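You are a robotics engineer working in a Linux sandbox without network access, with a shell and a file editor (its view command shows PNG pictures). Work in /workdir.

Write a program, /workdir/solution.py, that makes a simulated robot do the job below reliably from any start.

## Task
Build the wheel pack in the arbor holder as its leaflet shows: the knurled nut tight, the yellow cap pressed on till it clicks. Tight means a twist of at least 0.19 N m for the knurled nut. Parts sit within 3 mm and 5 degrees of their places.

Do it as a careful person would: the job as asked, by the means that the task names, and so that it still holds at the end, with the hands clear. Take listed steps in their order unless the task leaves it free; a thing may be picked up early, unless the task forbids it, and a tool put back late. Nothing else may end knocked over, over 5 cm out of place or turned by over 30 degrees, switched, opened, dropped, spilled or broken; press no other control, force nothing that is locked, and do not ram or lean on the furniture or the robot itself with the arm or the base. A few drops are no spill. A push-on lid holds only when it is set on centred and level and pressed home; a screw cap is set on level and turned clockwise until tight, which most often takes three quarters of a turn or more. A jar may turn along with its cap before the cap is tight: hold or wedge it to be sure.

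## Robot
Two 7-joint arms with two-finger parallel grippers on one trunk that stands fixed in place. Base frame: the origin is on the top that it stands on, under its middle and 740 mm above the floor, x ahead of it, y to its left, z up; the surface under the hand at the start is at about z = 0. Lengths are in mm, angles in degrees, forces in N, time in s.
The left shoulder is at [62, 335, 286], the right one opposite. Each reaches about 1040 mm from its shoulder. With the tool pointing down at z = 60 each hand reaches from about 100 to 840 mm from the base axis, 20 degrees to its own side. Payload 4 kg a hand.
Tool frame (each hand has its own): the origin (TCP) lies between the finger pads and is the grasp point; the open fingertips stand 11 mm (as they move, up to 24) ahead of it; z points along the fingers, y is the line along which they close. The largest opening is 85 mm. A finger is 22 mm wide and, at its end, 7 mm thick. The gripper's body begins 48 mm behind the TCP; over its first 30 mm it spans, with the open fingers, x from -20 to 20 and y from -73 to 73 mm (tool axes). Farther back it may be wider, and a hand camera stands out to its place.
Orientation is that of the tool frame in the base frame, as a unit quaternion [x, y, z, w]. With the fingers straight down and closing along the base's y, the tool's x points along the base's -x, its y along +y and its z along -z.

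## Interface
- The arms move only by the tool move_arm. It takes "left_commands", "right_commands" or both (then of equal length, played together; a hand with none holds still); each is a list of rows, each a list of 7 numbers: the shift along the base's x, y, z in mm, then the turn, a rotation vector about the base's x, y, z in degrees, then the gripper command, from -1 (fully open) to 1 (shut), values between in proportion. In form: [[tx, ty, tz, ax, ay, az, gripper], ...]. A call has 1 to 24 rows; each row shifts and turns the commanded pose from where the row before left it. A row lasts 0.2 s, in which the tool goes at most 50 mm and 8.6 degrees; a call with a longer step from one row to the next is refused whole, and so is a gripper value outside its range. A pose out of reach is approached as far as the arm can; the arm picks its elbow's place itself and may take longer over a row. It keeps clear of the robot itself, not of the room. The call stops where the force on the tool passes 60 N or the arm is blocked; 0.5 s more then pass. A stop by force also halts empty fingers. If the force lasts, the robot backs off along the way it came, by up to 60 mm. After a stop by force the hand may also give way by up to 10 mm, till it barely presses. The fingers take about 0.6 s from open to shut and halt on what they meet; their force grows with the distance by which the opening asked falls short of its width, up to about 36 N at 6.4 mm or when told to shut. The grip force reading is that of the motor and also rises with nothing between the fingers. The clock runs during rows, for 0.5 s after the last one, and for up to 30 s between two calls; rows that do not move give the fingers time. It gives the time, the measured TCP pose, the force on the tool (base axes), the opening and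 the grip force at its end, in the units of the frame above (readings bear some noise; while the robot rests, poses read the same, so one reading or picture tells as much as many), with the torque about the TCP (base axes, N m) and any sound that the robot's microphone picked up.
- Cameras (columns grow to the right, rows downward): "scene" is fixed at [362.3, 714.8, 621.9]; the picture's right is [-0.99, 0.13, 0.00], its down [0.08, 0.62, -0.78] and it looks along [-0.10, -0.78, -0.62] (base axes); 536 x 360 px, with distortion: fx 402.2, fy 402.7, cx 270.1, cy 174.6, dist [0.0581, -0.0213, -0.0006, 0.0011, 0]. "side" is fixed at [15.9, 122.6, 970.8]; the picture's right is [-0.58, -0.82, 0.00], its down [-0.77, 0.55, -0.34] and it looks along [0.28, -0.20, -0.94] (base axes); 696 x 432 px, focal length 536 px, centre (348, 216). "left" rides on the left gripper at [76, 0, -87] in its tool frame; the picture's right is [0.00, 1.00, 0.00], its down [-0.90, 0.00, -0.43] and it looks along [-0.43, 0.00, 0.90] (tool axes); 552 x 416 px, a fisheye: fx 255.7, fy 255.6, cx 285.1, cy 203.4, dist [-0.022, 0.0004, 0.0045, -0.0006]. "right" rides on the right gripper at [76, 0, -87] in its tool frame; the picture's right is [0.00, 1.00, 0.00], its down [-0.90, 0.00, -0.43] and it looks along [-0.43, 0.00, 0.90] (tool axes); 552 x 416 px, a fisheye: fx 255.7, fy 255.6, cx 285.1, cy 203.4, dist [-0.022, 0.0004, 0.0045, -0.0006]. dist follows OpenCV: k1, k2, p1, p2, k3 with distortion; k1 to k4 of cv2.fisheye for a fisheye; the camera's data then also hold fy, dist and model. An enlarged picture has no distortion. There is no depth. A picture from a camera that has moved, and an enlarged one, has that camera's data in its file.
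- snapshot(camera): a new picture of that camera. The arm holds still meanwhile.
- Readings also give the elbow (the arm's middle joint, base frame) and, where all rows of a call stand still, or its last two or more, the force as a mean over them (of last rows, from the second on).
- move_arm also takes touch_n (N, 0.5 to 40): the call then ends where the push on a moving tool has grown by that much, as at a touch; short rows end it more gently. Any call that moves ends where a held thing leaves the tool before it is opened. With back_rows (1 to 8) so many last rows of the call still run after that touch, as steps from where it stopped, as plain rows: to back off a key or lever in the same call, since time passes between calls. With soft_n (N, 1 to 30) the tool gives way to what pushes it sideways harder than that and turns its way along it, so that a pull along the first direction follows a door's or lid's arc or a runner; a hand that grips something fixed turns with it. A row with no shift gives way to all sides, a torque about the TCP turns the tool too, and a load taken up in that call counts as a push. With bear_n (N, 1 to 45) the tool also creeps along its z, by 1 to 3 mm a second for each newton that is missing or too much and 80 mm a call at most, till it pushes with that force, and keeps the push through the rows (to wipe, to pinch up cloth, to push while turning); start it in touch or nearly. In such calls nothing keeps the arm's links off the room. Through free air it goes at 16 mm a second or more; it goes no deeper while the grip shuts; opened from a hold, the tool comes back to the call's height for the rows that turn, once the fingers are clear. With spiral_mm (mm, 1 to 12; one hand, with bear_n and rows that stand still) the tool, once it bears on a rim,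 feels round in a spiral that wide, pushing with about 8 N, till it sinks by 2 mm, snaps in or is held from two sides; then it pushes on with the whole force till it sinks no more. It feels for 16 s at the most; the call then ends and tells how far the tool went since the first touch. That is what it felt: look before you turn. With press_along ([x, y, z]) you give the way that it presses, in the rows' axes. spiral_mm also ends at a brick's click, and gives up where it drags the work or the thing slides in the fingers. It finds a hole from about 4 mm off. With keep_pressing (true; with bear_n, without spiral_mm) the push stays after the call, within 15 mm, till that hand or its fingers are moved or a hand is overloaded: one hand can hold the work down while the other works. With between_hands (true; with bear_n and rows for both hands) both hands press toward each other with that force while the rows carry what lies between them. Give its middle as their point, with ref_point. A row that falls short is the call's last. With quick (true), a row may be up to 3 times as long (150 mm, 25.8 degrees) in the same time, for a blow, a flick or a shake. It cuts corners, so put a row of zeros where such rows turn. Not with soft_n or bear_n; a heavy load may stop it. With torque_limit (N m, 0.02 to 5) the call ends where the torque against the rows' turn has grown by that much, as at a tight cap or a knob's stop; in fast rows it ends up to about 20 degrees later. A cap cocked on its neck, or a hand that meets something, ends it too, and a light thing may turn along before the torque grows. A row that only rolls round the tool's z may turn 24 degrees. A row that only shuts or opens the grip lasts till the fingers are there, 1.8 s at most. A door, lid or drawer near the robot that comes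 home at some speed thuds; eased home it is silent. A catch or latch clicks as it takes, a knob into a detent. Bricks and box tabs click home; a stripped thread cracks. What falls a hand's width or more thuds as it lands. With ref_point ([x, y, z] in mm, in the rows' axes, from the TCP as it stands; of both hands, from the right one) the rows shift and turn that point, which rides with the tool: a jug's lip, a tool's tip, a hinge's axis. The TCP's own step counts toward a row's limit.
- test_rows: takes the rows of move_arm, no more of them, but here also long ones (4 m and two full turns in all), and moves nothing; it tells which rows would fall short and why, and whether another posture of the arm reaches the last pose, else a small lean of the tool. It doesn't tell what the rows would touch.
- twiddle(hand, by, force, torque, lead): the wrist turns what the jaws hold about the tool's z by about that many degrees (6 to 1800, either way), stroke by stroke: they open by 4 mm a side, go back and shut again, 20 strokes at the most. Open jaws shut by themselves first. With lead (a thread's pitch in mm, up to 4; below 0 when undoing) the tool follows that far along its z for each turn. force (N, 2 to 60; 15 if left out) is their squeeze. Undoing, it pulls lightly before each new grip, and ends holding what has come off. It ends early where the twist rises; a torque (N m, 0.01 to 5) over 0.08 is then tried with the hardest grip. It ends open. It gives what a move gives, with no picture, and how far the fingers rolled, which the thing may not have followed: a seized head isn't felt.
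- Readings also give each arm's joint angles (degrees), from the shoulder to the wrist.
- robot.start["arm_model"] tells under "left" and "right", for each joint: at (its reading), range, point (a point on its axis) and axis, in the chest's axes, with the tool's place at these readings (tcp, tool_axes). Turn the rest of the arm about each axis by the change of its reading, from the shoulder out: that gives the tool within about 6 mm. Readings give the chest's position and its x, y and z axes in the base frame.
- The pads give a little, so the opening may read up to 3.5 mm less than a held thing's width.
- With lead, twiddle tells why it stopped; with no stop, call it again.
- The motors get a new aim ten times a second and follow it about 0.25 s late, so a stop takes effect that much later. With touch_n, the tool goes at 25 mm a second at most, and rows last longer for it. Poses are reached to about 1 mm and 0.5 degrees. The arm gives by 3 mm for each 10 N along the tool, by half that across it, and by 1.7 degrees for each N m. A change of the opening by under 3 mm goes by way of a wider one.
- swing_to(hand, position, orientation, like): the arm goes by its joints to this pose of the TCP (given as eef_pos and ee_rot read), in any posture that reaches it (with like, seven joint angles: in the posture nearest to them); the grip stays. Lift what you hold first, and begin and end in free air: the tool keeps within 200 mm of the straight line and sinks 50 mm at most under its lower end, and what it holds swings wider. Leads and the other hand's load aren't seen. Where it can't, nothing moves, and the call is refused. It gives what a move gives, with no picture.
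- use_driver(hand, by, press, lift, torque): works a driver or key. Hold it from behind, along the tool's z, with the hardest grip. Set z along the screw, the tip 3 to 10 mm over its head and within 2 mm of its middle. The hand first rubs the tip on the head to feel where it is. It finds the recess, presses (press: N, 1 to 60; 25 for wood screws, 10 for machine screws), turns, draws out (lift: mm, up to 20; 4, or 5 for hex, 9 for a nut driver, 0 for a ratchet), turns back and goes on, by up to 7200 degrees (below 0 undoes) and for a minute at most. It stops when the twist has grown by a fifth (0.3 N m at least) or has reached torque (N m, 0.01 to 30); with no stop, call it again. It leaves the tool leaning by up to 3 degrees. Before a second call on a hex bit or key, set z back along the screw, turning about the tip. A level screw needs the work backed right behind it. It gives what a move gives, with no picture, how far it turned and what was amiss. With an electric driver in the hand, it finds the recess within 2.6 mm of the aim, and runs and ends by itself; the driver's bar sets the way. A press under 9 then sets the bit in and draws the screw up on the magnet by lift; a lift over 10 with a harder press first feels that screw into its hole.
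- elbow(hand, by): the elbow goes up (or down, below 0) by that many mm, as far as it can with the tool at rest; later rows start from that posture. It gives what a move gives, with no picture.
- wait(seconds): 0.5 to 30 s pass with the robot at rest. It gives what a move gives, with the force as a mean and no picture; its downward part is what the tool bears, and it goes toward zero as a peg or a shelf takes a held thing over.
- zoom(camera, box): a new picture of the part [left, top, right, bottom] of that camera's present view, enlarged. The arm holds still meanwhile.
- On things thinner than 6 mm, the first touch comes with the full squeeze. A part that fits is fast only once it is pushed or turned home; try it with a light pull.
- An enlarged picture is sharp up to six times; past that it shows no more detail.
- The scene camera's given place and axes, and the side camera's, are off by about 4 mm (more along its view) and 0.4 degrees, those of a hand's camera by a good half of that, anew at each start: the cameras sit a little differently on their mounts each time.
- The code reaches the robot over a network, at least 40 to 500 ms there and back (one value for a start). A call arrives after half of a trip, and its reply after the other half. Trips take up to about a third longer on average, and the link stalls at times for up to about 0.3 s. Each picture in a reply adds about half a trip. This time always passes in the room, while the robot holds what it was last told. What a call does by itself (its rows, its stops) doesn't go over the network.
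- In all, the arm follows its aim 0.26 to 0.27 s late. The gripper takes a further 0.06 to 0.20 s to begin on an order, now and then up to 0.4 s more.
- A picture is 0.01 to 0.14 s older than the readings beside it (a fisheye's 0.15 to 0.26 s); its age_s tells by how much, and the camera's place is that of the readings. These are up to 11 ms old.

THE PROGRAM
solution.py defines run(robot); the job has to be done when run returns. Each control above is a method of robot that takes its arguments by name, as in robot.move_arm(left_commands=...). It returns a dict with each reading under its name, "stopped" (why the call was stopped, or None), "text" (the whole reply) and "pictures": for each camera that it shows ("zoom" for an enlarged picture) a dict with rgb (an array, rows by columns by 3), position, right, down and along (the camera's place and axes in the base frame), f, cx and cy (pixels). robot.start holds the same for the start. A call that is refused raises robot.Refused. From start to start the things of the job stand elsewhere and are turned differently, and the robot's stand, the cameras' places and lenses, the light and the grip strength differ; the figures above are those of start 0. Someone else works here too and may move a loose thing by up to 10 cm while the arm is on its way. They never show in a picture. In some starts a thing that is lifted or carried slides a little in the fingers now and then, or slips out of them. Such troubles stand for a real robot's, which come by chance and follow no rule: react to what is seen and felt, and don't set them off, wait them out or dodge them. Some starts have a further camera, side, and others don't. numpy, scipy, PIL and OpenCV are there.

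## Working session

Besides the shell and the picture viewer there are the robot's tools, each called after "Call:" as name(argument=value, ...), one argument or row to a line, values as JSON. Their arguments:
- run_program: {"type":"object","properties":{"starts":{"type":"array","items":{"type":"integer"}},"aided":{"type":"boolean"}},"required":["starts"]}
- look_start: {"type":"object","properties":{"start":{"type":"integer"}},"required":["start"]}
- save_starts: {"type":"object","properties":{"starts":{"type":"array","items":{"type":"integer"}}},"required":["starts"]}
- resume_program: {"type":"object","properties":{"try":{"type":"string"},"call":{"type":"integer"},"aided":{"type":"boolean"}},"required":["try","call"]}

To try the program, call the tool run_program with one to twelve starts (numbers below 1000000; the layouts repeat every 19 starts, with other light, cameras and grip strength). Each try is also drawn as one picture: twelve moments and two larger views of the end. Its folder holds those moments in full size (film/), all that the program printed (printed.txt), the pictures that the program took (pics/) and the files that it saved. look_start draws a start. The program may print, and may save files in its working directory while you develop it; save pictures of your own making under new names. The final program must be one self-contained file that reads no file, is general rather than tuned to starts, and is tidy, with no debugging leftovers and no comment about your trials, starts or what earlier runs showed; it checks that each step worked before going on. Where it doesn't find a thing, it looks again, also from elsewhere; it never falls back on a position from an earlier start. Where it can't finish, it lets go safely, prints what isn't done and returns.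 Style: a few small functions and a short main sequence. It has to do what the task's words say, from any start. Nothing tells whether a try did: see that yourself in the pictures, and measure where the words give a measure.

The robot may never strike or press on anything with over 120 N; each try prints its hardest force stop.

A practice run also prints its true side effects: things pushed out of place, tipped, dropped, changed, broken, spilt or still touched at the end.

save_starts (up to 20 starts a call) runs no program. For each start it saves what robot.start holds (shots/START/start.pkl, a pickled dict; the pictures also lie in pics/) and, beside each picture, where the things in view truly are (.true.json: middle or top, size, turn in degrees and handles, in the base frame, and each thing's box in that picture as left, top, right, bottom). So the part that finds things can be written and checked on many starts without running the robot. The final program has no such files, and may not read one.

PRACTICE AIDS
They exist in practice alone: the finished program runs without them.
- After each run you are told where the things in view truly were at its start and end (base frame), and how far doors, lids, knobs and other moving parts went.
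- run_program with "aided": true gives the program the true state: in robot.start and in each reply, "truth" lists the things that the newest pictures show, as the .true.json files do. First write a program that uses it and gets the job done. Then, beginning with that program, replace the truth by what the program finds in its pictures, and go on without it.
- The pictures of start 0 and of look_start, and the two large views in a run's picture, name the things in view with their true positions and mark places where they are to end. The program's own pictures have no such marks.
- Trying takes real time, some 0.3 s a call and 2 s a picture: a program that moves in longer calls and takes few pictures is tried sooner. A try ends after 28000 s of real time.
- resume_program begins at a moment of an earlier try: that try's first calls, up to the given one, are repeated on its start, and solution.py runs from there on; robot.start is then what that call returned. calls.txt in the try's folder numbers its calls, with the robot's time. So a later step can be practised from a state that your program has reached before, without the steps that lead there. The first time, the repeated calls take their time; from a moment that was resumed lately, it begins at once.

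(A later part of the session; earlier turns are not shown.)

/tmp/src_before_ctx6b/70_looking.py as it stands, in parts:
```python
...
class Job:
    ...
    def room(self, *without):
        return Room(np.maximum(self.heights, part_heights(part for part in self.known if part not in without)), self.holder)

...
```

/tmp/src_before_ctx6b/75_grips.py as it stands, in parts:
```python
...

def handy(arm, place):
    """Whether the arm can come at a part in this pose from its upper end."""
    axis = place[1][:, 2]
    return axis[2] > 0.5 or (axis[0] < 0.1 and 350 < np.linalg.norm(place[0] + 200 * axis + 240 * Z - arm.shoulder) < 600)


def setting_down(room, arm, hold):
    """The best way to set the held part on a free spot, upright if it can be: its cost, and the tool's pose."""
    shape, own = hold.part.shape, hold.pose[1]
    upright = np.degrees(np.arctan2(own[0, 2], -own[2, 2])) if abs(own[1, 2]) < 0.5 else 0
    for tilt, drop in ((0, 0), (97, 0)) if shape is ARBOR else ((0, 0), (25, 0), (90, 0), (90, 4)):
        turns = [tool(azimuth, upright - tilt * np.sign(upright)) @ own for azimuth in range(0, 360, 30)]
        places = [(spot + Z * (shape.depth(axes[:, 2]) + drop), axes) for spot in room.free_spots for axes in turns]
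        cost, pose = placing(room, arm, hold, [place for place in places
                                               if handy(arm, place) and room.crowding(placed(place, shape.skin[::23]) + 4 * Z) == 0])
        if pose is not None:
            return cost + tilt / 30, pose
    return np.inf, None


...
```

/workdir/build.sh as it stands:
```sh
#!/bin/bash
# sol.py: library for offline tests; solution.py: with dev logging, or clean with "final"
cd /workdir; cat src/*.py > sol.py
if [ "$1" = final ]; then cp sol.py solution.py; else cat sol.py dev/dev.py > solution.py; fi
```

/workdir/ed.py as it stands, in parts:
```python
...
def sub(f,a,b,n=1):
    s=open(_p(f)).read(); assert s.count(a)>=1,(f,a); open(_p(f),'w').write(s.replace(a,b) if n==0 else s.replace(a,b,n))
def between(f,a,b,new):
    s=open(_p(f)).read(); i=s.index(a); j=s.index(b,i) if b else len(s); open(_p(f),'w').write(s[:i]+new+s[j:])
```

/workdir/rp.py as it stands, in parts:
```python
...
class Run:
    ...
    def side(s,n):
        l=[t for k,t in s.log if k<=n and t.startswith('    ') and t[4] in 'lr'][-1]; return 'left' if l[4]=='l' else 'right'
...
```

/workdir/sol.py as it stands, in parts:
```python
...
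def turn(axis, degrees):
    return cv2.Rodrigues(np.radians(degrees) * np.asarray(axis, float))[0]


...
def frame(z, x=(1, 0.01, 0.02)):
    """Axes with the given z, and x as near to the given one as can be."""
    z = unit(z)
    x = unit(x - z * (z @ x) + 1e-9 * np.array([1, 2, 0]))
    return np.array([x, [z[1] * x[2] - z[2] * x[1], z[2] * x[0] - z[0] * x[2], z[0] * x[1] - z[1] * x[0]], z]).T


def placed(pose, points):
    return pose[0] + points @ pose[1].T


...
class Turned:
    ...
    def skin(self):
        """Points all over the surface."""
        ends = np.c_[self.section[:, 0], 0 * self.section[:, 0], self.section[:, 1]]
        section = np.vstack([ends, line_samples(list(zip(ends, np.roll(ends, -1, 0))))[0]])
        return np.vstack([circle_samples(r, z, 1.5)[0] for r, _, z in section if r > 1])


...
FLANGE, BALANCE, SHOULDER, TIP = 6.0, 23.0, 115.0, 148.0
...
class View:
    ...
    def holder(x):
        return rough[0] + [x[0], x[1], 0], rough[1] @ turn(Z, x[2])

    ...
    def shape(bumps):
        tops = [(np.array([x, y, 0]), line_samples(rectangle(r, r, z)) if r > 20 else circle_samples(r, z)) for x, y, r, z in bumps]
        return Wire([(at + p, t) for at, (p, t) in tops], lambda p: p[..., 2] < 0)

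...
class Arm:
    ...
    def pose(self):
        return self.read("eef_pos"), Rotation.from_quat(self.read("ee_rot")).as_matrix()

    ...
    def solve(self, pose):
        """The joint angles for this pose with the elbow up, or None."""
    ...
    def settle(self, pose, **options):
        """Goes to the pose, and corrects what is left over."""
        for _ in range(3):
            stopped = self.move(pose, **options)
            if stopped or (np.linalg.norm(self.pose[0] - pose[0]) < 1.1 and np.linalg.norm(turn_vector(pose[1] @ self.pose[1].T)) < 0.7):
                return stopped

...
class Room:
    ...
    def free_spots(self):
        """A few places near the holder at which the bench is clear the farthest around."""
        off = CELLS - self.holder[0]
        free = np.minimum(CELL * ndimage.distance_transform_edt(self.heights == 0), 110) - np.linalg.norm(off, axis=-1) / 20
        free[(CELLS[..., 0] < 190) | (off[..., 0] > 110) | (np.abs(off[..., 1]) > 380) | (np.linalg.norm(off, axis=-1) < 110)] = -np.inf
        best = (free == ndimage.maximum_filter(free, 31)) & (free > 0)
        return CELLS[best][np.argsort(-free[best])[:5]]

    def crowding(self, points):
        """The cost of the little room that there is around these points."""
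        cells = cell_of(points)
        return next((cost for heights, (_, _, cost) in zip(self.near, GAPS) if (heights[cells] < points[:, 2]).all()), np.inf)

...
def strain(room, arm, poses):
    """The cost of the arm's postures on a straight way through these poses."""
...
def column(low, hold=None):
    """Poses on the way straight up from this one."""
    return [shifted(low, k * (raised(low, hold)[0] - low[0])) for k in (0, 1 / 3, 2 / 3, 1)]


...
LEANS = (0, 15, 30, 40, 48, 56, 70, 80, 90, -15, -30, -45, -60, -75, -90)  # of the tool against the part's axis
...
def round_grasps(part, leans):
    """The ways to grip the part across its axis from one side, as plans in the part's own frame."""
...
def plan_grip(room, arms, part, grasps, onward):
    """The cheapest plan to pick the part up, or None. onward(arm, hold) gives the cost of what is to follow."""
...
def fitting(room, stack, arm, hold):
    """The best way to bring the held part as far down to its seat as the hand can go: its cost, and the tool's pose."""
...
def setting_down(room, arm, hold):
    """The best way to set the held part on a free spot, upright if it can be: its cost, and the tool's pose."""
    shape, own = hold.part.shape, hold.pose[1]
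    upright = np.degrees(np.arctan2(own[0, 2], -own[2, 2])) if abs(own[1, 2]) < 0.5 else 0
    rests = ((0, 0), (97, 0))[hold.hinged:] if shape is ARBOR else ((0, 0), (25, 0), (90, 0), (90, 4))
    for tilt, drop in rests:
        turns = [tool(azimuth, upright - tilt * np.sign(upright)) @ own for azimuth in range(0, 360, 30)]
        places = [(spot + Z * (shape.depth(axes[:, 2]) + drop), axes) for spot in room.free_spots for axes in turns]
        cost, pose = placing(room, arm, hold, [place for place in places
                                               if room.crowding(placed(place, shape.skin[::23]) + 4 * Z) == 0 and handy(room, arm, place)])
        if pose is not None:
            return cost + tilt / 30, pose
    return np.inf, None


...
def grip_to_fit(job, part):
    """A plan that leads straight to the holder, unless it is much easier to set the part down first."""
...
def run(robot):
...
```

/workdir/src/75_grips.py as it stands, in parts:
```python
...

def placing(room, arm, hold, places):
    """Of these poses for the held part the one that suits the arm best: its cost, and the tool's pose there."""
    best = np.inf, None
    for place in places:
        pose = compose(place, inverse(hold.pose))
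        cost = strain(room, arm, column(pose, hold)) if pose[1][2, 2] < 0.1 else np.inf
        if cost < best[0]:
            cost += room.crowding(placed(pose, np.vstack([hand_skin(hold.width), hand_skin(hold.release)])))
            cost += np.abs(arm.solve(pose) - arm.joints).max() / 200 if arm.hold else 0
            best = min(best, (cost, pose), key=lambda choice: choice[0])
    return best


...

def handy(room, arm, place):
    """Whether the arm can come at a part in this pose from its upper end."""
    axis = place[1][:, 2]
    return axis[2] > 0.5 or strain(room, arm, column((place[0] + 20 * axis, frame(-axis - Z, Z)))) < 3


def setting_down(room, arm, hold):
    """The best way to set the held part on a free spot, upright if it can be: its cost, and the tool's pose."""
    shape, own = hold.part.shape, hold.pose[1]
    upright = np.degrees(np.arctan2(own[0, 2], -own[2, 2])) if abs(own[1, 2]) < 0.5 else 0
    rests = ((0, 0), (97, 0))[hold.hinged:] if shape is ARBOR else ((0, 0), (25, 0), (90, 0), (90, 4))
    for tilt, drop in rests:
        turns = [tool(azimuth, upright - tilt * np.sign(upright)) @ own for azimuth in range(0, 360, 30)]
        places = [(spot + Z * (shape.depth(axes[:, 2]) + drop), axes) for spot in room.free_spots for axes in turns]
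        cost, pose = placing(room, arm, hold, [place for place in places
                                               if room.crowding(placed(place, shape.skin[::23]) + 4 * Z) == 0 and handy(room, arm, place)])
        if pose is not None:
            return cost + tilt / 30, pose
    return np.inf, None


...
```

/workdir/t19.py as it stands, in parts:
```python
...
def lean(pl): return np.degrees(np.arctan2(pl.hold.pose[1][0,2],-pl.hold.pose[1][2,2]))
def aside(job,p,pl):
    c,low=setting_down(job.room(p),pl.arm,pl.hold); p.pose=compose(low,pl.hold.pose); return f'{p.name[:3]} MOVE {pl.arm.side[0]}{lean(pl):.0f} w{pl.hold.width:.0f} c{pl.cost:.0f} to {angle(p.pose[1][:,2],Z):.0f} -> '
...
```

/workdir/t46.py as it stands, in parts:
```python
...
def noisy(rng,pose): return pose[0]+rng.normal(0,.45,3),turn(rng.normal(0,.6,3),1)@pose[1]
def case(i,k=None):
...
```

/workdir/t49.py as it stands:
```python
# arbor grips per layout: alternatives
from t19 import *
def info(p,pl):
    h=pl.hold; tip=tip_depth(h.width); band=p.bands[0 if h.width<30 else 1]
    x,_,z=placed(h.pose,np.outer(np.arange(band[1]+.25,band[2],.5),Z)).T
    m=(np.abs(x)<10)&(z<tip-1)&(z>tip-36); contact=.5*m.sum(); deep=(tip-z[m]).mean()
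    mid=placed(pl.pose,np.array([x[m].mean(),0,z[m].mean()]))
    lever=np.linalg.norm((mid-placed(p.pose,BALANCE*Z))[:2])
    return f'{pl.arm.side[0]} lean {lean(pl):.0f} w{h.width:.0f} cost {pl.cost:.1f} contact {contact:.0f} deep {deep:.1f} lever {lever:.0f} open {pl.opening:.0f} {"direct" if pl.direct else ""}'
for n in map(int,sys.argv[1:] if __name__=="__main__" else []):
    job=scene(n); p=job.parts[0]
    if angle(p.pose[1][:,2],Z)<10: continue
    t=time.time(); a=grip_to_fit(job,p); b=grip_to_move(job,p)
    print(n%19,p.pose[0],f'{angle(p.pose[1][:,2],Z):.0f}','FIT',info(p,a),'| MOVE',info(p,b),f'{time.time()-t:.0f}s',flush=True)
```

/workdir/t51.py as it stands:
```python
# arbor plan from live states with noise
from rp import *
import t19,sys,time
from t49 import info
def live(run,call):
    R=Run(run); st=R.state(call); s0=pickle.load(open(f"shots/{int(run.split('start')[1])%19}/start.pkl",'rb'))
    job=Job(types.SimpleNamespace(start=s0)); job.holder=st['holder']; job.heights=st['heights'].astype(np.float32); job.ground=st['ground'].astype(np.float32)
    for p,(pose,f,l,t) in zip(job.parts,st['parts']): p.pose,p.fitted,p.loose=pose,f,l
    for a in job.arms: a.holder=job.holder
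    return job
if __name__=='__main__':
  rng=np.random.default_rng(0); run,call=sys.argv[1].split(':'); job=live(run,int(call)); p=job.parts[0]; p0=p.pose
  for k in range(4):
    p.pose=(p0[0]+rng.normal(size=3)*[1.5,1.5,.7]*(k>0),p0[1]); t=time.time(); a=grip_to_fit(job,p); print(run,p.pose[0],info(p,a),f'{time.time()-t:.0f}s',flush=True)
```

View /tmp/a.png

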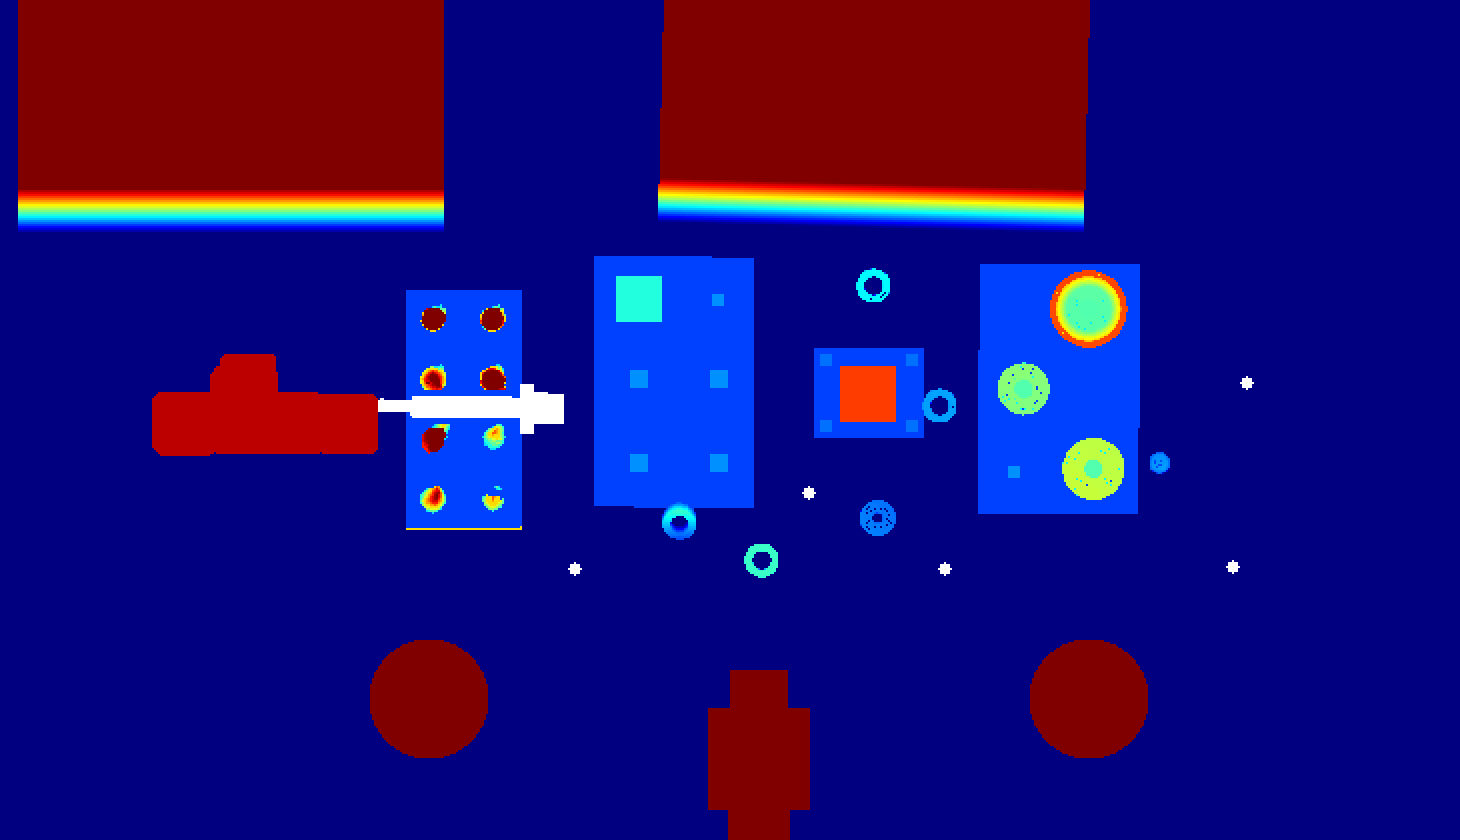

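```bash
cd /workdir && cat > t55.py <<'EOF'
# arbor chains from live states with noise and random roll after a lying set-down. t55.py variant runs...
from t51 import *
import sol,t46
from t19 import lean
def old_handy(room,arm,place):
    axis = place[1][:, 2]
    return axis[2] > 0.5 or (axis[0] < 0.1 and 350 < np.linalg.norm(place[0] + 200 * axis + 240 * Z - arm.shoulder) < 600)
def chain(rng,job,p):
    o=''
    for _ in range(5):
        true=p.pose; p.pose=t46.noisy(rng,true); pl=grip_to_fit(job,p)
        if pl is None: return o+'NONE'
        p.tried.append(pl)
        if pl.direct: return o+f'fit {pl.arm.side[0]}{lean(pl):.0f} c{pl.cost:.0f}'
        o+=t19.aside(job,p,pl)[4:]
        if p.pose[1][2,2]<.5:
            p.pose=p.pose[0]+rng.normal(0,6,3)*[1,1,0],turn(Z,rng.normal(0,6))@p.pose[1]@turn(Z,rng.uniform(0,90))
            p.pose=t46.settle(job,p,placed(p.pose,BALANCE*Z),p.pose[1])[0]; o+=f'{p.pose[0][:2].round()} {p.pose[1][:2,2]} '
    return o+'LOOP'
if __name__=='__main__':
  if sys.argv[1]=='old': sol.handy=old_handy
  for a in sys.argv[2:]:
    for k in range(2):
        rng=np.random.default_rng(k); run,call=a.split(':'); job=live(run,int(call)); t=time.time()
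        print(f"L{int(run.split('start')[1])%19} {run}",chain(rng,job,job.parts[0]),f'{time.time()-t:.0f}s',flush=True)
EOF
sed -i 's|return cost + tilt / 30, pose|return cost + tilt / 12, pose|' src/75_grips.py; ./build.sh
for r in 019_start19 019_start32 025_start89 021_start49; do echo $r $(ls runs/$r | grep state | sed 's/state_//;s/.pkl//' | sort -n | head -8 | tr '\n' ' '); grep "plan arbor" runs/$r/log.txt | head -3; done
(timeout 560 python3 t55.py old 025_start82:97 024_start63:95 020_start44:96 025_start76:97 024_start57:195 > /tmp/a.txt 2>&1 & timeout 560 python3 t55.py old 025_start83:96 024_start64:95 020_start45:95 019_start32:97 > /tmp/b.txt 2>&1; wait); cat /tmp/a.txt /tmp/b.txt
```

```text
019_start19 88 98 115 120 136 156 167 180
[88 172s] plan arbor right cost 12.4 lean -90 tcp [  3.7 -21.1  92. ] open 31.8 z [-14.  -2. -99.] x [   1. -100.    2.] 6.5s
[88 172s] plan arbor right cost 6.2 lean 90 tcp [-3.7 21.1 26. ] open 31.8 z [-14.  -2. -99.] x [ -1. 100.  -2.] 2.3s
[98 229s] plan arbor left cost 7.6 lean -75 tcp [19.5 -7.1 39.5] open 31.8 z [-14. -28. -95.] x [  5. -96.  27.] 3.3s
019_start32 87 97 112 148 162 169 177 191
[87 180s] plan arbor left cost 9.0 lean -110 tcp [18.9 -6.9 26.7] open 31.8 z [ 19. -39. -90.] x [-98.  -2. -20.] 5.8s
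[97 235s] plan arbor left cost 9.1 lean -110 tcp [ 10.1 -17.4  26.7] open 31.8 z [ 19. -33. -92.] x [-98.   0. -20.] 5.7s
[140 333s] plan arbor left cost 13.5 lean -100 tcp [ 16.2 -13.6  22.3] open 31.8 z [ 15. -72. -68.] x [-98. -22.   1.] 5.3s
025_start89 88 98 114 120 156 171 177 185
[88 164s] plan arbor right cost 10.8 lean 125 tcp [-1.8 10.1 -1.2] open 60 z [ 48.   4. -88.] x [ 87. -17.  47.] 6.8s
[98 213s] plan arbor right cost 10.3 lean 125 tcp [-8.9  5.1 -1.2] open 60 z [ 47.  -1. -88.] x [ 87. -13.  47.] 3.3s
[148 321s] plan arbor left cost 15.3 lean -90 tcp [15.2 -2.7 60. ] open 31.8 z [ 12.   5. -99.] x [99.  1. 12.] 5.1s
021_start49 96 110 116 124 139 144 151 167
[116 262s] plan arbor left cost 7.2 lean 70 tcp [-16.3   5.9  32.3] open 31.8 z [ 49. -30. -82.] x [-21.  87. -44.] 2.3s
[124 281s] plan arbor left cost 11.5 lean -75 tcp [  3.6 -20.4  49.5] open 31.8 z [ 27. -29. -92.] x [ 31. -88.  36.] 4.3s
[144 345s] plan arbor left cost 0.0 lean -0 tcp [  0.   -0.  115.4] open 31.8 z [   0.    0. -100.] x [-98. -17.  -0.] 1.8s
L6 025_start82 MOVE l110 w48 c21 to 97 -> [274. -42.] [-1.   0.1] fit l80 c4 15s
L6 025_start82 MOVE l110 w48 c21 to 97 -> [263. -45.] [-1. -0.] fit l80 c6 15s
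L6 024_start63 MOVE r100 w48 c21 to 97 -> [198. 192.] [-0.9 -0.4] MOVE r80 w20 c6 to 0 -> fit r-0 c1 28s
L6 024_start63 MOVE r100 w48 c21 to 97 -> [187. 189.] [-0.8 -0.5] fit l-75 c7 16s
L6 020_start44 MOVE r100 w48 c21 to 97 -> [198. 190.] [-0.9 -0.4] MOVE r80 w20 c6 to 0 -> fit r-0 c1 29s
L6 020_start44 MOVE r100 w48 c21 to 97 -> [187. 187.] [-0.8 -0.5] fit l-75 c6 16s
L0 025_start76 MOVE l80 w20 c10 to 0 -> fit l15 c1 12s
L0 025_start76 MOVE l70 w20 c13 to 0 -> fit l15 c1 14s
L0 024_start57 MOVE r80 w20 c7 to 0 -> fit r-0 c1 12s
L0 024_start57 MOVE r80 w20 c8 to 0 -> fit r-0 c1 12s
L7 025_start83 MOVE r140 w48 c22 to 97 -> [ 482. -332.] [-0.1 -1. ] fit r80 c5 16s
L7 025_start83 MOVE r140 w48 c22 to 97 -> [ 471. -335.] [ 0. -1.] MOVE r80 w20 c4 to 0 -> fit r-0 c1 27s
L7 024_start64 MOVE l80 w20 c17 to 0 -> fit r-0 c1 15s
L7 024_start64 MOVE r140 w48 c22 to 97 -> [ 469. -337.] [ 0. -1.] MOVE r80 w20 c4 to 0 -> fit r-0 c1 28s
L7 020_start45 MOVE l80 w20 c15 to 0 -> fit r-0 c1 15s
L7 020_start45 MOVE r140 w48 c22 to 97 -> [ 471. -335.] [ 0. -1.] MOVE r80 w20 c4 to 0 -> fit r-0 c1 28s
L13 019_start32 MOVE l-110 w20 c16 to 97 -> [424. -92.] [-1.   0.1] fit l-60 c8 20s
L13 019_start32 MOVE l-110 w20 c16 to 97 -> [413. -94.] [-1. -0.] MOVE l70 w20 c3 to 0 -> fit l-0 c0 31s
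```

```bash
cd /workdir && python3 - <<'EOF'
from ed import *
between('src/75_grips.py','def handy(','def setting_down(','''def handy(arm, place):
    """Whether the arm can come at a part in this pose from its upper end."""
    axis = place[1][:, 2]
    return axis[2] > 0.5 or (axis[0] < 0.1 and 350 < np.linalg.norm(place[0] + 200 * axis + 240 * Z - arm.shoulder) < 600)


''')
sub('src/75_grips.py','''if room.crowding(placed(place, shape.skin[::23]) + 4 * Z) == 0 and handy(room, arm, place)])''','''if handy(arm, place) and room.crowding(placed(place, shape.skin[::23]) + 4 * Z) == 0])''')
EOF
rm -f dev/patch.py; ./build.sh; cat src/70_looking.py
```

```text
# ---------------------------------------------------------------- looking around

PARKED = np.array([0, -15, 0, 50, 0, 70, 0.0])
ROWS = (((250, 0), (400, 12)), ((200, -15), (330, 5), (430, 25)))  # two sets of stations for overviews: the tool's x and lean
LIKELY, SURE = 0.3, 0.42  # the scores from which a find is worth a closer look, and from which it counts


class Job:
    """What is known of the work place."""

    def __init__(self, robot):
        self.arms = [Arm(robot, "left"), Arm(robot, "right")]  # the one at work comes first
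        self.parts = kit()
        self.holder = np.array([300.0, 100, 0]), np.eye(3)  # till it is seen, the walls are taken to be near
        self.ground = self.heights = np.full(CELLS.shape[:2], 200, np.float32)
        self.surveys = 0

    def room(self, *without):
        return Room(np.maximum(self.heights, part_heights(part for part in self.known if part not in without)), self.holder)

    @property
    def known(self):
        return [part for part in self.parts if part.pose is not None]

    @property
    def stack(self):
        return [part for part in self.parts if part.fitted]


def park(job, arm):
    if np.abs(arm.joints - PARKED).max() > 10:
        travel(job.room(), arm, arm.chain(PARKED)[2])


def go(job, arm, pose):
    """Takes the arm to a pose in free air, with the other one out of its way."""
    job.arms.sort(key=lambda other: other is not arm)
    park(job, job.arms[1])
    travel(job.room(), arm, pose)


def overviews(job, stations):
    """Wide views of the bench from these stations (x, y, lean), each by the arm that it suits."""
    room, views = job.room(), []
    for x, y, lean in stations:
        pose = np.array([x, y, 300.0]), tool(0, lean)
        costs = [strain(room, arm, [pose]) + 1.5 * k for k, arm in enumerate(job.arms)]
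        if min(costs) < np.inf:
            arm = job.arms[int(np.argmin(costs))]
            go(job, arm, pose)
            views.append(arm.view(placed(pose, np.array([14, 0, 300])), 180))
    return views


def looking(point, azimuth, lean, off, height=345):
    """The tool's pose from which the camera, at that height, sees the point by so many degrees off the tool's z."""
    axes = tool(azimuth, lean)
    sight = axes @ turn(Y, -off)[:, 2]
    return point + sight * (height - point[2]) / sight[2] - axes @ CAMERA, axes


def viewpoints(job, arm, point, slope, without=()):
    """For each bearing from which the arm can look at the point at that slope: the cost, and the tool's pose."""
    room, everything, found = job.room(*without), job.room(), {}
    for bearing, height in product(range(0, 360, 20), (350, 400)):
        for pose in looking(point, bearing, 20 - slope, 20, height), looking(point, bearing + 180, slope - 5, -5, height):
            sight = np.linspace(point, placed(pose, CAMERA), 60)[4:]
            cost = strain(everything, arm, [pose]) + height / 100 + 0.01 * angle(pose[1][:, 2], -Z)
            if cost < np.inf and everything.headroom(pose, hand_skin(OPEN)[::5]) > 25 and placed(pose, hand_skin(OPEN))[:, 2].min() > 225:
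                cost += 4 * (room.near[0][cell_of(sight)] > sight[:, 2]).any() + np.abs(arm.solve(pose) - arm.joints).max() / 300
                found[bearing] = min(found.get(bearing, (np.inf,)), (cost, pose), key=lambda choice: choice[0])
    return found


def close_views(job, arm, point, radius, slope=28, without=()):
    """Two enlarged views of what lies around the point, from well apart."""
    found = viewpoints(job, arm, point, slope, without)
    if len(found) < 2:
        raise Failed(f"the {arm.side} camera cannot get there")
    pair = min(product(found, found), key=lambda ab: found[ab[0]][0] + found[ab[1]][0] + 4 * (heading(ab[0] - ab[1])[0] + 0.6) ** 2)
    arm.grip(OPEN)
    views = []
    for bearing in sorted(pair, key=lambda bearing: np.abs(arm.solve(found[bearing][1]) - arm.joints).max()):
        go(job, arm, found[bearing][1])
        views.append(arm.view(point, radius))
    return views


def measure_holder(job, arm):
    """Each arm measures the holder for itself, and with that the mount of its camera."""
    point, views = job.holder[0] + 30 * Z, []
    ahead = np.degrees(np.arctan2(*(point - arm.shoulder)[1::-1]))
    for azimuth, lean, off in ((-110, 0, 20), (0, 10, -5), (110, 0, 20), (55, 0, 20), (-55, 0, 20), (0, -10, 20)):
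        pose = looking(point, ahead + azimuth, lean, off)
        if strain(job.room(), arm, [pose]) < np.inf:
            go(job, arm, pose)
            views.append(arm.view(point, 80))
        measured = calibrate(views, job.holder) if len(views) >= 3 else None
        if measured:
            arm.holder, arm.mount = measured
            return
    raise Failed("the holder does not show well enough to measure it")


def locate_holder(job):
    for arm in job.arms:
        park(job, arm)
    views = []
    for stations in ([(300, 90, 5), (300, -70, 5)], [(400, 0, 10), (250, 0, 0)], [(320, 240, 5), (320, -220, 5)]):
        views += overviews(job, stations)
        pose, score = find_holder(views)
        if score > 0.45:
            job.holder = pose
            for arm in list(job.arms):
                measure_holder(job, arm)
            job.holder = job.arms[0].holder
            return
    raise Failed("the holder was not found")


def sweep(job, near=None):
    """Overviews in rows across the bench, from other stations after each survey; or only of the stretch near a point."""
    rows = ROWS[job.surveys % 2]
    places = job.holder[0][1] + np.arange(-385, 560, 110) + 35 * (job.surveys % 3)
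    if near is not None:
        places = sorted(sorted(places, key=lambda y: abs(y - near[1]))[:3])
    stations = [(x, y, lean) for k, y in enumerate(places) for x, lean in rows[::(-1) ** k]]
    return overviews(job, stations if job.arms[0].side == "right" else stations[::-1])


def survey(job):
    """Looks over the whole bench for the loose parts and for what stands in the way."""
    views = sweep(job)
    job.ground, job.surveys = ground_heights(views, job.holder), job.surveys + 1
    loose = [part for part in job.parts if not part.fitted]
    for part in loose:
        part.lose()
    for part in sorted(loose, key=lambda part: (-max(part.shape.radius, 20), part.colour in ("grey", "black"), part.colour)):
        pose, score = find(views, part, job.known, job.ground)
        part.pose = pose if score > LIKELY else None
    job.heights = bench_heights(views, job.ground, job.known)


def middle_of(part, pose=None):
    """The part's middle, and the radius around it that a picture has to show."""
    shape = part.shape
    return placed(pose or part.pose, (shape.low + shape.high) / 2 * Z), np.hypot(shape.radius, (shape.high - shape.low) / 2) + 20


def inspect(job, arm, part):
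    """Measures the part's pose from near by."""
    views = close_views(job, arm, *middle_of(part), slope=36 if part.shape is ARBOR else 28, without=[part])
    fits = [fit_near(views, part, part.pose[0]), rated(views, part, polished(views, part.shape, [part.pose]))]
    pose, score = max(fits, key=lambda fit: fit[1])
    if score < SURE - 0.07 * (part.shape is ARBOR):
        part.missed.append(part.pose[0])
        part.lose(part.pose[0])
        raise Failed(f"the {part.name} is not where it was seen")
    if part.shape.symmetric and angle(pose[1][:, 2], part.pose[1][:, 2]) > 90:
        pose = flipped(pose)
    part.pose = refine(views, part.shape, pose, reaches=(0.7, 0.5, 0.5, 0.4))[0]
    if part.shape is ARBOR:
        part.pose = foot_pose(views, part.pose)


def on_holder(arm, part, height, yaw=0):
    """The part's pose on the holder, at that height over its seat."""
    return arm.holder[0] + (part.seat + height) * Z, arm.holder[1] @ turn(Z, yaw)


def check_seat(job, part, height):
    """Looks whether the part is on the holder, at that height over its seat. Gives its pose there, or None."""
    seat = on_holder(job.arms[0], part, height)
    views = close_views(job, job.arms[0], *middle_of(part, seat), slope=38, without=job.stack)
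    poses = [shifted(seat, z * Z) for z in (0, -2, 2)]
    pose, score = rated(views, part, best_fit(views, part.shape, poses, reaches=(2, 1.5, 1, 1, 0.7, 0.7), freedom=np.eye(6)[:3]))
    return pose if score > LIKELY and np.linalg.norm(pose[0] - seat[0]) < 2.9 else None


def seated(job, part):
    part.pose = check_seat(job, part, part.loose)
    part.fitted = part.pose is not None
    return part.fitted


def look_on_pack(job, part):
    """Looks for a part that has stuck on its way to its seat, or has fallen onto the pack. Gives whether it is there."""
    arm, fits = job.arms[0], []
    views = close_views(job, arm, arm.holder[0] + 150 * Z, 120, slope=45, without=job.stack)
    masks, near = [view.mask(part.colour) for view in views], np.linalg.norm(CELLS - arm.holder[0], axis=-1) < 40
    for floor in np.arange(max(part.seat + part.shape.low - 45, 25), ARBOR_TOP, 18):
        seeds = peaks(views, masks, floor + 15, part.shape.radius, 2, near)
        fits += [fit_near(views, part, seed, floor) for seed in [arm.holder[0], *seeds]]
    pose, score = max(fits, key=lambda fit: fit[1])
    if score > SURE:
        part.pose, part.fitted = pose, np.linalg.norm(pose[0] - on_holder(arm, part, part.loose)[0]) < 2.9
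    return score > SURE


def relocate(job, part):
    """Looks for a lost part: on the pack if it was over it, around the place where it was lost, then everywhere."""
    last, part.last = part.last, None
    if last is not None:
        if np.linalg.norm((last - job.holder[0])[:2]) < 45 and (seated(job, part) or look_on_pack(job, part)):
            return
        pose, score = find(sweep(job, last), part, job.known, job.ground)
        if score > SURE + 0.08:
            part.pose = pose
            return
    survey(job)
    if part.pose is None and not (part.tried and look_on_pack(job, part)):
        raise Failed(f"the {part.name} was not found")
```

```bash
cd /workdir && (timeout 570 python3 t46.py 'range(20,62)' 0 > /tmp/a.txt 2>&1 & timeout 570 python3 t46.py '[i for i in range(100,260) if i%10]' > /tmp/b.txt 2>&1; wait); cut -c1-200 /tmp/a.txt; grep -c . /tmp/b.txt; grep "NONE\|LOOP\|MOVE.*MOVE\|c[12][0-9] " /tmp/b.txt | cut -c1-220
```

```text
 20 L17 arbor         at [463. 284.  50.] off [ 98. 193.] tilt 106 on 12/26: fit l56 c4 2s
 21 L7  arbor         at [211. 104.  24.] off [-153.  114.] tilt 90 on 0/17: fit l56 c4 2s
 22 L15 arbor         at [338. 202.  36.] off [-26. 212.] tilt 100 on 12/12: fit r80 c5 2s
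 23 L0  arbor         at [378.  86.  29.] off [63. 45.] tilt 99 on 0/17: arb MOVE l80 w20 c9 to 0 -> (0) fit l15 c1 12s
 24 L8  arbor         at [453. 142.  32.] off [88. 54.] tilt 99 on 8/16: fit l56 c8 2s
 25 L10 arbor         at [387.  77.  24.] off [ 73. -13.] tilt 91 on 0/12: fit l70 c4 2s
 26 L16 arbor         at [390. 316.  51.] off [ 27. 226.] tilt 103 on 12/26: arb MOVE l80 w20 c4 to 0 -> (0) fit r-0 c1 9s
 27 L0  arbor         at [291. 156.  24.] off [-24. 115.] tilt 91 on 0/12: arb MOVE l80 w20 c9 to 0 -> (0) fit l15 c1 12s
 28 L13 arbor         at [363. -96.  24.] off [ 48. -86.] tilt 89 on 0/15: fit l-75 c9 3s
 29 L17 arbor         at [441.  74.  24.] off [ 76. -17.] tilt 93 on 0/13: fit l56 c8 3s
 30 L2  arbor         at [218. 236.  52.] off [-148.  245.] tilt 104 on 12/28: fit l56 c3 2s
 31 L11 arbor         at [574. 276.  24.] off [210. 287.] tilt 97 on 0/0: arb MOVE r150 w48 c21 to 97 -> (97) arb MOVE r100 w20 c10 to 97 -> (97) fit r48 c3 32s
 32 L16 arbor         at [236. 195.  37.] off [-128.  105.] tilt 98 on 12/29: arb MOVE r80 w20 c11 to 0 -> (0) fit l15 c2 11s
 33 L16 arbor         at [216. 256.  36.] off [-148.  167.] tilt 89 on 12/30: fit l40 c2 2s
 34 L2  arbor         at [302.  23.  24.] off [-64.  32.] tilt 91 on 0/15: fit l56 c8 2s
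 35 L2  arbor         at [419. 293.  24.] off [ 53. 301.] tilt 96 on 0/12: arb MOVE r100 w20 c15 to 97 -> (97) arb MOVE r100 w20 c10 to 97 -> (97) arb MOVE r-100 w20 c11 to 97 -> (97) arb MOVE r110 w2
 36 L8  arbor         at [344.  29.  36.] off [-22. -59.] tilt 102 on 0/12: fit r80 c7 2s
 37 L3  arbor         at [ 449. -182.   24.] off [ 133. -122.] tilt 92 on 0/12: fit r-60 c4 2s
 38 L6  arbor         at [406. 219.  24.] off [ 42. 329.] tilt 91 on 0/12: arb MOVE l100 w48 c17 to 97 -> (97) fit r90 c15 25s
 39 L18 arbor         at [573. 296.  24.] off [209. 305.] tilt 97 on 0/0: arb MOVE l70 w20 c5 to 0 -> (0) fit r-0 c1 8s
 40 L11 arbor         at [321.  65.  24.] off [-43.  76.] tilt 97 on 0/0: fit l56 c7 2s
 41 L13 arbor         at [406. -72.  24.] off [ 91. -62.] tilt 91 on 0/12: arb MOVE l70 w20 c3 to 0 -> (0) fit l-0 c0 14s
 42 L2  arbor         at [343. 313.  25.] off [-22. 322.] tilt 97 on 0/0: arb MOVE l70 w20 c23 to 0 -> (0) fit l-0 c0 13s
 43 L10 arbor         at [189. -18.  35.] off [-125. -108.] tilt 101 on 12/12: fit l80 c5 2s
 44 L13 arbor         at [535. 334.  24.] off [220. 344.] tilt 92 on 0/12: fit l-75 c6 2s
 45 L17 arbor         at [489. 146.  24.] off [124.  55.] tilt 91 on 0/17: fit r80 c5 2s
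 46 L10 arbor         at [204. 120. 108.] off [-110.   31.] tilt 135 on 0/0: fit l80 c4 1s
 47 L2  arbor         at [ 202. -163.   25.] off [-164. -154.] tilt 97 on 0/0: fit r56 c3 2s
 48 L3  arbor         at [247. 249.  24.] off [-68. 309.] tilt 91 on 0/12: fit l56 c6 2s
 49 L0  arbor         at [126. 152.  24.] off [-190.  110.] tilt 97 on 0/12: fit l56 c4 2s
 50 L15 arbor         at [ 415. -136.   25.] off [  51. -126.] tilt 75 on 0/12: fit l48 c2 2s
 51 L8  arbor         at [406. 250.  36.] off [ 41. 162.] tilt 93 on 12/23: fit r-75 c4 2s
 52 L18 arbor         at [528. 233.  24.] off [164. 242.] tilt 97 on 0/0: fit l-45 c5 2s
 53 L14 arbor         at [360. -89.  24.] off [ 46. -78.] tilt 87 on 0/29: fit r-75 c5 2s
 54 L7  arbor         at [481. 502.  24.] off [117. 511.] tilt 97 on 0/0: fit l70 c4 2s
 55 L18 arbor         at [328. 118.  36.] off [-36. 127.] tilt 84 on 12/12: fit l56 c2 2s
 56 L8  arbor         at [410. 164.  24.] off [44. 76.] tilt 91 on 0/12: fit r70 c5 2s
 57 L2  arbor         at [376. 201.  37.] off [ 10. 210.] tilt 100 on 12/12: fit l56 c5 2s
 58 L10 arbor         at [170. -15.  37.] off [-144. -105.] tilt 40 on 0/12: fit r40 c2 2s
 59 L15 arbor         at [506. -34.  24.] off [142. -24.] tilt 97 on 0/0: fit r70 c9 2s
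 60 L3  arbor         at [302.  24.  25.] off [-13.  84.] tilt 92 on 12/12: fit l56 c5 2s
 61 L9  arbor         at [345. -88.  24.] off [-20. -77.] tilt 97 on 0/0: fit r70 c10 3s
144
106 L11 cup wheel     at [ 373. -300.   43.] off [  10. -289.] tilt 151 on 12/12: cup MOVE r125 w75 c11 to 90 -> (0) fit r-0 c1 8s
108 L0  knurled nut   at [466. -48.  14.] off [151. -89.] tilt 157 on 0/2: knu MOVE l110 w34 c12 to 90 -> (90) fit l56 c4 11s
119 L9  yellow cap    at [302. -28.   9.] off [-62. -17.] tilt 91 on 0/0: yel MOVE l180 w18 c17 to 90 -> (90) fit l-90 c4 7s
126 L7  cup wheel     at [315. 165.  27.] off [-49. 174.] tilt 178 on 12/12: cup MOVE r140 w75 c18 to 90 -> (0) fit r-0 c1 5s
146 L16 cup wheel     at [ 339. -255.   14.] off [ -25. -345.] tilt 180 on 0/0: cup MOVE r140 w75 c25 to 90 -> (0) fit r-0 c1 5s
156 L18 cup wheel     at [ 383. -350.   14.] off [  19. -341.] tilt 180 on 0/0: cup MOVE r140 w75 c18 to 90 -> (0) fit r-0 c1 5s
158 L9  knurled nut   at [256. -76.   8.] off [-108.  -65.] tilt 180 on 0/0: knu MOVE r150 w34 c14 to 90 -> (90) fit r80 c3 7s
166 L17 cup wheel     at [ 546. -193.   14.] off [ 181. -284.] tilt 180 on 0/0: cup MOVE l140 w75 c18 to 90 -> (0) fit l-0 c0 5s
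176 L4  cup wheel     at [ 342. -290.   29.] off [ -23. -279.] tilt 153 on 0/0: cup MOVE r125 w75 c13 to 90 -> (0) fit l-0 c1 8s
179 L18 yellow cap    at [307.  -6.   9.] off [-57.   4.] tilt 180 on 0/0: NONE 5s
194 L17 narrow wheel  at [353. 153.  13.] off [-12.  63.] tilt 158 on 0/15: fit r15 c12 3s
204 L14 narrow wheel  at [397.  23.   4.] off [83. 34.] tilt 0 on 0/0: NONE 6s
229 L11 yellow cap    at [242.   6.   9.] off [-121.   17.] tilt 180 on 0/0: yel MOVE r150 w19 c14 to 90 -> (90) fit r90 c5 7s
236 L11 cup wheel     at [ 357. -125.   14.] off [  -6. -114.] tilt 180 on 0/0: cup MOVE r140 w75 c20 to 90 -> (0) fit r-0 c1 5s
239 L16 yellow cap    at [328. 175.   9.] off [-36.  86.] tilt 91 on 0/0: yel MOVE l180 w18 c15 to 90 -> (90) fit l80 c4 7s
258 L10 knurled nut   at [197. 115.   8.] off [-117.   25.] tilt 180 on 0/0: NONE 6s
```

```bash
cd /workdir && grep "^ 35\|^ 31" /tmp/a.txt; cat > t56.py <<'EOF'
from t46 import *
from t49 import info
rng,n,job,p,hi,lo=case(int(sys.argv[1]),0)
print(job.holder[0],job.room(p).free_spots.tolist())
for k in range(3):
    pl=grip_to_fit(job,p); print(info(p,pl)); p.tried.append(pl)
    if pl.direct: break
    aside(job,p,pl); print(p.pose[0],p.pose[1][:,2])
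    beside=job.room(p)
    d=plan_grip(job.room(p),job.arms,p,round_grasps(p,LEANS),lambda arm,hold: fitting(beside,job.stack,arm,hold)[0]); print('direct',d and info(p,d))
    d=plan_grip(job.room(p),job.arms,p,round_grasps(p,LEANS[:9]),lambda arm,hold: 0); print('any',d and info(p,d))
EOF
python3 t56.py 35; python3 t56.py 31
```

```text
 31 L11 arbor         at [574. 276.  24.] off [210. 287.] tilt 97 on 0/0: arb MOVE r150 w48 c21 to 97 -> (97) arb MOVE r100 w20 c10 to 97 -> (97) fit r48 c3 32s
 35 L2  arbor         at [419. 293.  24.] off [ 53. 301.] tilt 96 on 0/12: arb MOVE r100 w20 c15 to 97 -> (97) arb MOVE r100 w20 c10 to 97 -> (97) arb MOVE r-100 w20 c11 to 97 -> (97) arb MOVE r110 w20 c12 to 97 -> (97) arb MOVE r-100 w20 c12 to 97 -> (97) LOOP 63s
[365.7  -8.8   0. ] [[216.0, -98.0, 0.0], [474.0, -388.0, 0.0], [196.0, -388.0, 0.0], [474.0, 260.0, 0.0], [270.0, 50.0, 0.0]]
r lean 80 w20 cost 14.2 contact 20 deep 3.0 lever 3 open 32 
[474. 260.  36.] [ 0. -0.  1.]
direct l lean -0 w20 cost 0.0 contact 23 deep 12.5 lever 0 open 32 
any l lean -0 w20 cost 0.0 contact 23 deep 12.5 lever 0 open 32 
l lean -0 w20 cost 0.0 contact 23 deep 12.5 lever 0 open 32 direct
[363.7 -10.7   0. ] [[192.0, 2.0, 0.0], [472.0, -362.0, 0.0], [204.0, -390.0, 0.0], [462.0, -150.0, 0.0], [370.0, -122.0, 0.0]]
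r lean 150 w48 cost 20.9 contact 12 deep 16.8 lever 23 open 60 
[ 472.  -362.    24.5] [-0.  -1.  -0.1]
direct None
any r lean 90 w20 cost 2.1 contact 20 deep 9.0 lever 3 open 32 
r lean 100 w20 cost 9.8 contact 20 deep 9.0 lever 3 open 32 
[ 462.  -150.    24.5] [-0.  -1.  -0.1]
direct r lean 48 w20 cost 3.1 contact 26 deep 9.5 lever 4 open 32 
any l lean 90 w20 cost 1.4 contact 20 deep 9.0 lever 3 open 32 
r lean 48 w20 cost 3.1 contact 26 deep 9.5 lever 4 open 32 direct
```

```bash
cd /workdir && cp src/75_grips.py /tmp/75_oldhandy.py && python3 - <<'EOF'
from ed import *
f='src/75_grips.py'
between(f,'def handy(','def setting_down(','')
sub(f,'def placing(','''def awkwardness(room, arm, place):
    """The cost for the arm to come at a part that lies in this pose from its upper end, to pick it up again."""
    axis = place[1][:, 2]
    ways = [(cost, frame(-axis - steep * Z, camera)) for cost, steep, camera in ((0, 1, Z), (3, 2, Z), (3, 2, -Z))]
    return 0 if axis[2] > 0.5 else min(8, *(cost + strain(room, arm, column((place[0] + 20 * axis, axes))) for cost, axes in ways))


def placing(''')
sub(f,'''            cost += np.abs(arm.solve(pose) - arm.joints).max() / 200 if arm.hold else 0
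''','''            cost += awkwardness(room, arm, place) + (np.abs(arm.solve(pose) - arm.joints).max() / 200 if arm.hold else 0)
''')
sub(f,'''        cost, pose = placing(room, arm, hold, [place for place in places
                                               if handy(arm, place) and room.crowding(placed(place, shape.skin[::23]) + 4 * Z) == 0])
''','''        cost, pose = placing(room, arm, hold, [place for place in places if room.crowding(placed(place, shape.skin[::23]) + 4 * Z) == 0])
''')
sub(f,'tilt / 12','tilt / 20')
EOF
./build.sh; (timeout 570 python3 t55.py new 025_start82:97 024_start63:95 020_start44:96 025_start76:97 024_start57:195 > /tmp/a.txt 2>&1 & timeout 570 python3 t55.py new 025_start83:96 024_start64:95 020_start45:95 019_start32:97 > /tmp/b.txt 2>&1; wait); cat /tmp/a.txt /tmp/b.txt
```

```text
L6 025_start82 MOVE l110 w48 c21 to 97 -> [274. -42.] [-0.9 -0.4] fit l70 c3 23s
L6 025_start82 MOVE l110 w48 c21 to 97 -> [263. -45.] [-0.8 -0.5] fit l80 c5 24s
L6 024_start63 MOVE l100 w48 c21 to 97 -> [272. -42.] [-0.9 -0.4] fit l70 c3 23s
L6 024_start63 MOVE l100 w48 c21 to 97 -> [261. -45.] [-0.8 -0.5] fit l80 c5 22s
L6 020_start44 MOVE l100 w48 c22 to 97 -> [274. -44.] [-0.9 -0.4] fit l70 c3 26s
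L6 020_start44 MOVE l100 w48 c22 to 97 -> [263. -47.] [-0.8 -0.5] fit l80 c5 27s
L0 025_start76 MOVE l80 w20 c10 to 0 -> fit l15 c1 17s
L0 025_start76 MOVE l90 w20 c12 to 97 -> [ 193. -335.] [0.8 0.5] fit l-45 c4 16s
L0 024_start57 MOVE r80 w20 c7 to 0 -> fit r-0 c1 14s
L0 024_start57 MOVE r80 w20 c8 to 0 -> fit r-0 c1 16s
L7 025_start83 MOVE r140 w48 c24 to 97 -> [474. -92.] [-0.1 -1. ] fit r48 c3 19s
L7 025_start83 MOVE r140 w48 c24 to 97 -> [463. -95.] [ 0. -1.] fit r48 c3 25s
L7 024_start64 MOVE l80 w20 c17 to 0 -> fit r-0 c1 19s
L7 024_start64 MOVE l140 w48 c26 to 97 -> [ 251. -373.] [-0.5 -0.9] MOVE r100 w20 c10 to 97 -> [ 470. -345.] [0. 1.] fit l56 c3 41s
L7 020_start45 MOVE l80 w20 c15 to 0 -> fit r-0 c1 18s
L7 020_start45 MOVE l100 w20 c22 to 97 -> [463. -93.] [-1. -0.] fit l70 c4 27s
L13 019_start32 MOVE l-110 w20 c15 to 97 -> [424. -92.] [-1.   0.1] fit l-60 c8 22s
L13 019_start32 MOVE l-110 w20 c15 to 97 -> [413. -94.] [-1. -0.] MOVE l70 w20 c3 to 0 -> fit l-0 c0 32s
```

```bash
cd /workdir && ls dev && sed -n '/^def awkwardness/,/^def grip_to_move/p' src/75_grips.py && pgrep -fa python | head
```

```text
chaos.py
chaos2.py
dev.py
def awkwardness(room, arm, place):
    """The cost for the arm to come at a part that lies in this pose from its upper end, to pick it up again."""
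    axis = place[1][:, 2]
    ways = [(cost, frame(-axis - steep * Z, camera)) for cost, steep, camera in ((0, 1, Z), (3, 2, Z), (3, 2, -Z))]
    return 0 if axis[2] > 0.5 else min(8, *(cost + strain(room, arm, column((place[0] + 20 * axis, axes))) for cost, axes in ways))


def placing(room, arm, hold, places):
    """Of these poses for the held part the one that suits the arm best: its cost, and the tool's pose there."""
    best = np.inf, None
    for place in places:
        pose = compose(place, inverse(hold.pose))
        cost = strain(room, arm, column(pose, hold)) if pose[1][2, 2] < 0.1 else np.inf
        if cost < best[0]:
            cost += room.crowding(placed(pose, np.vstack([hand_skin(hold.width), hand_skin(hold.release)])))
            cost += awkwardness(room, arm, place) + (np.abs(arm.solve(pose) - arm.joints).max() / 200 if arm.hold else 0)
            best = min(best, (cost, pose), key=lambda choice: choice[0])
    return best


def may_twist(room, arm, hold, place, degrees):
    """Whether there is room for the arm to turn the held part by so much about its axis at that place."""
    pose = compose((place[0], turn(Z, degrees) @ place[1]), inverse(hold.pose))
    return strain(room, arm, [pose]) + room.crowding(placed(pose, hand_skin(hold.width))) < np.inf


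def fitting(room, stack, arm, hold):
    """The best way to bring the held part as far down to its seat as the hand can go: its cost, and the tool's pose."""
    part = hold.part
    points = np.vstack([np.zeros((1, 3))] + [other.shape.skin[::5] + other.seat * Z for other in stack])
    way = part.mouth - part.seat - part.shape.low
    for height in [part.loose] if part.loose else np.arange(0, way - 3.5, 2):
        near = placed(hold.pose, points - (part.seat + height) * Z)
        if not hold.hinged and not in_hand(near, hold.width, 4) and not in_hand(near, hold.release, 4):
            places = [on_holder(arm, part, height, yaw) for yaw in range(0, 360, 15)]
            if part.shape is ARBOR:
                places = [place for place in places[::6] if all(may_twist(room, arm, hold, place, by) for by in (-8, 8))]
            cost, pose = placing(room, arm, hold, places)
            return cost + 0.06 * max(height - 15, 0) + max(9 - way + height, 0), pose
    return np.inf, None


def setting_down(room, arm, hold):
    """The best way to set the held part on a free spot, upright if it can be: its cost, and the tool's pose."""
    shape, own = hold.part.shape, hold.pose[1]
    upright = np.degrees(np.arctan2(own[0, 2], -own[2, 2])) if abs(own[1, 2]) < 0.5 else 0
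    rests = ((0, 0), (97, 0))[hold.hinged:] if shape is ARBOR else ((0, 0), (25, 0), (90, 0), (90, 4))
    for tilt, drop in rests:
        turns = [tool(azimuth, upright - tilt * np.sign(upright)) @ own for azimuth in range(0, 360, 30)]
        places = [(spot + Z * (shape.depth(axes[:, 2]) + drop), axes) for spot in room.free_spots for axes in turns]
        cost, pose = placing(room, arm, hold, [place for place in places if room.crowding(placed(place, shape.skin[::23]) + 4 * Z) == 0])
        if pose is not None:
            return cost + tilt / 20, pose
    return np.inf, None


def grip_to_move(job, part):
```

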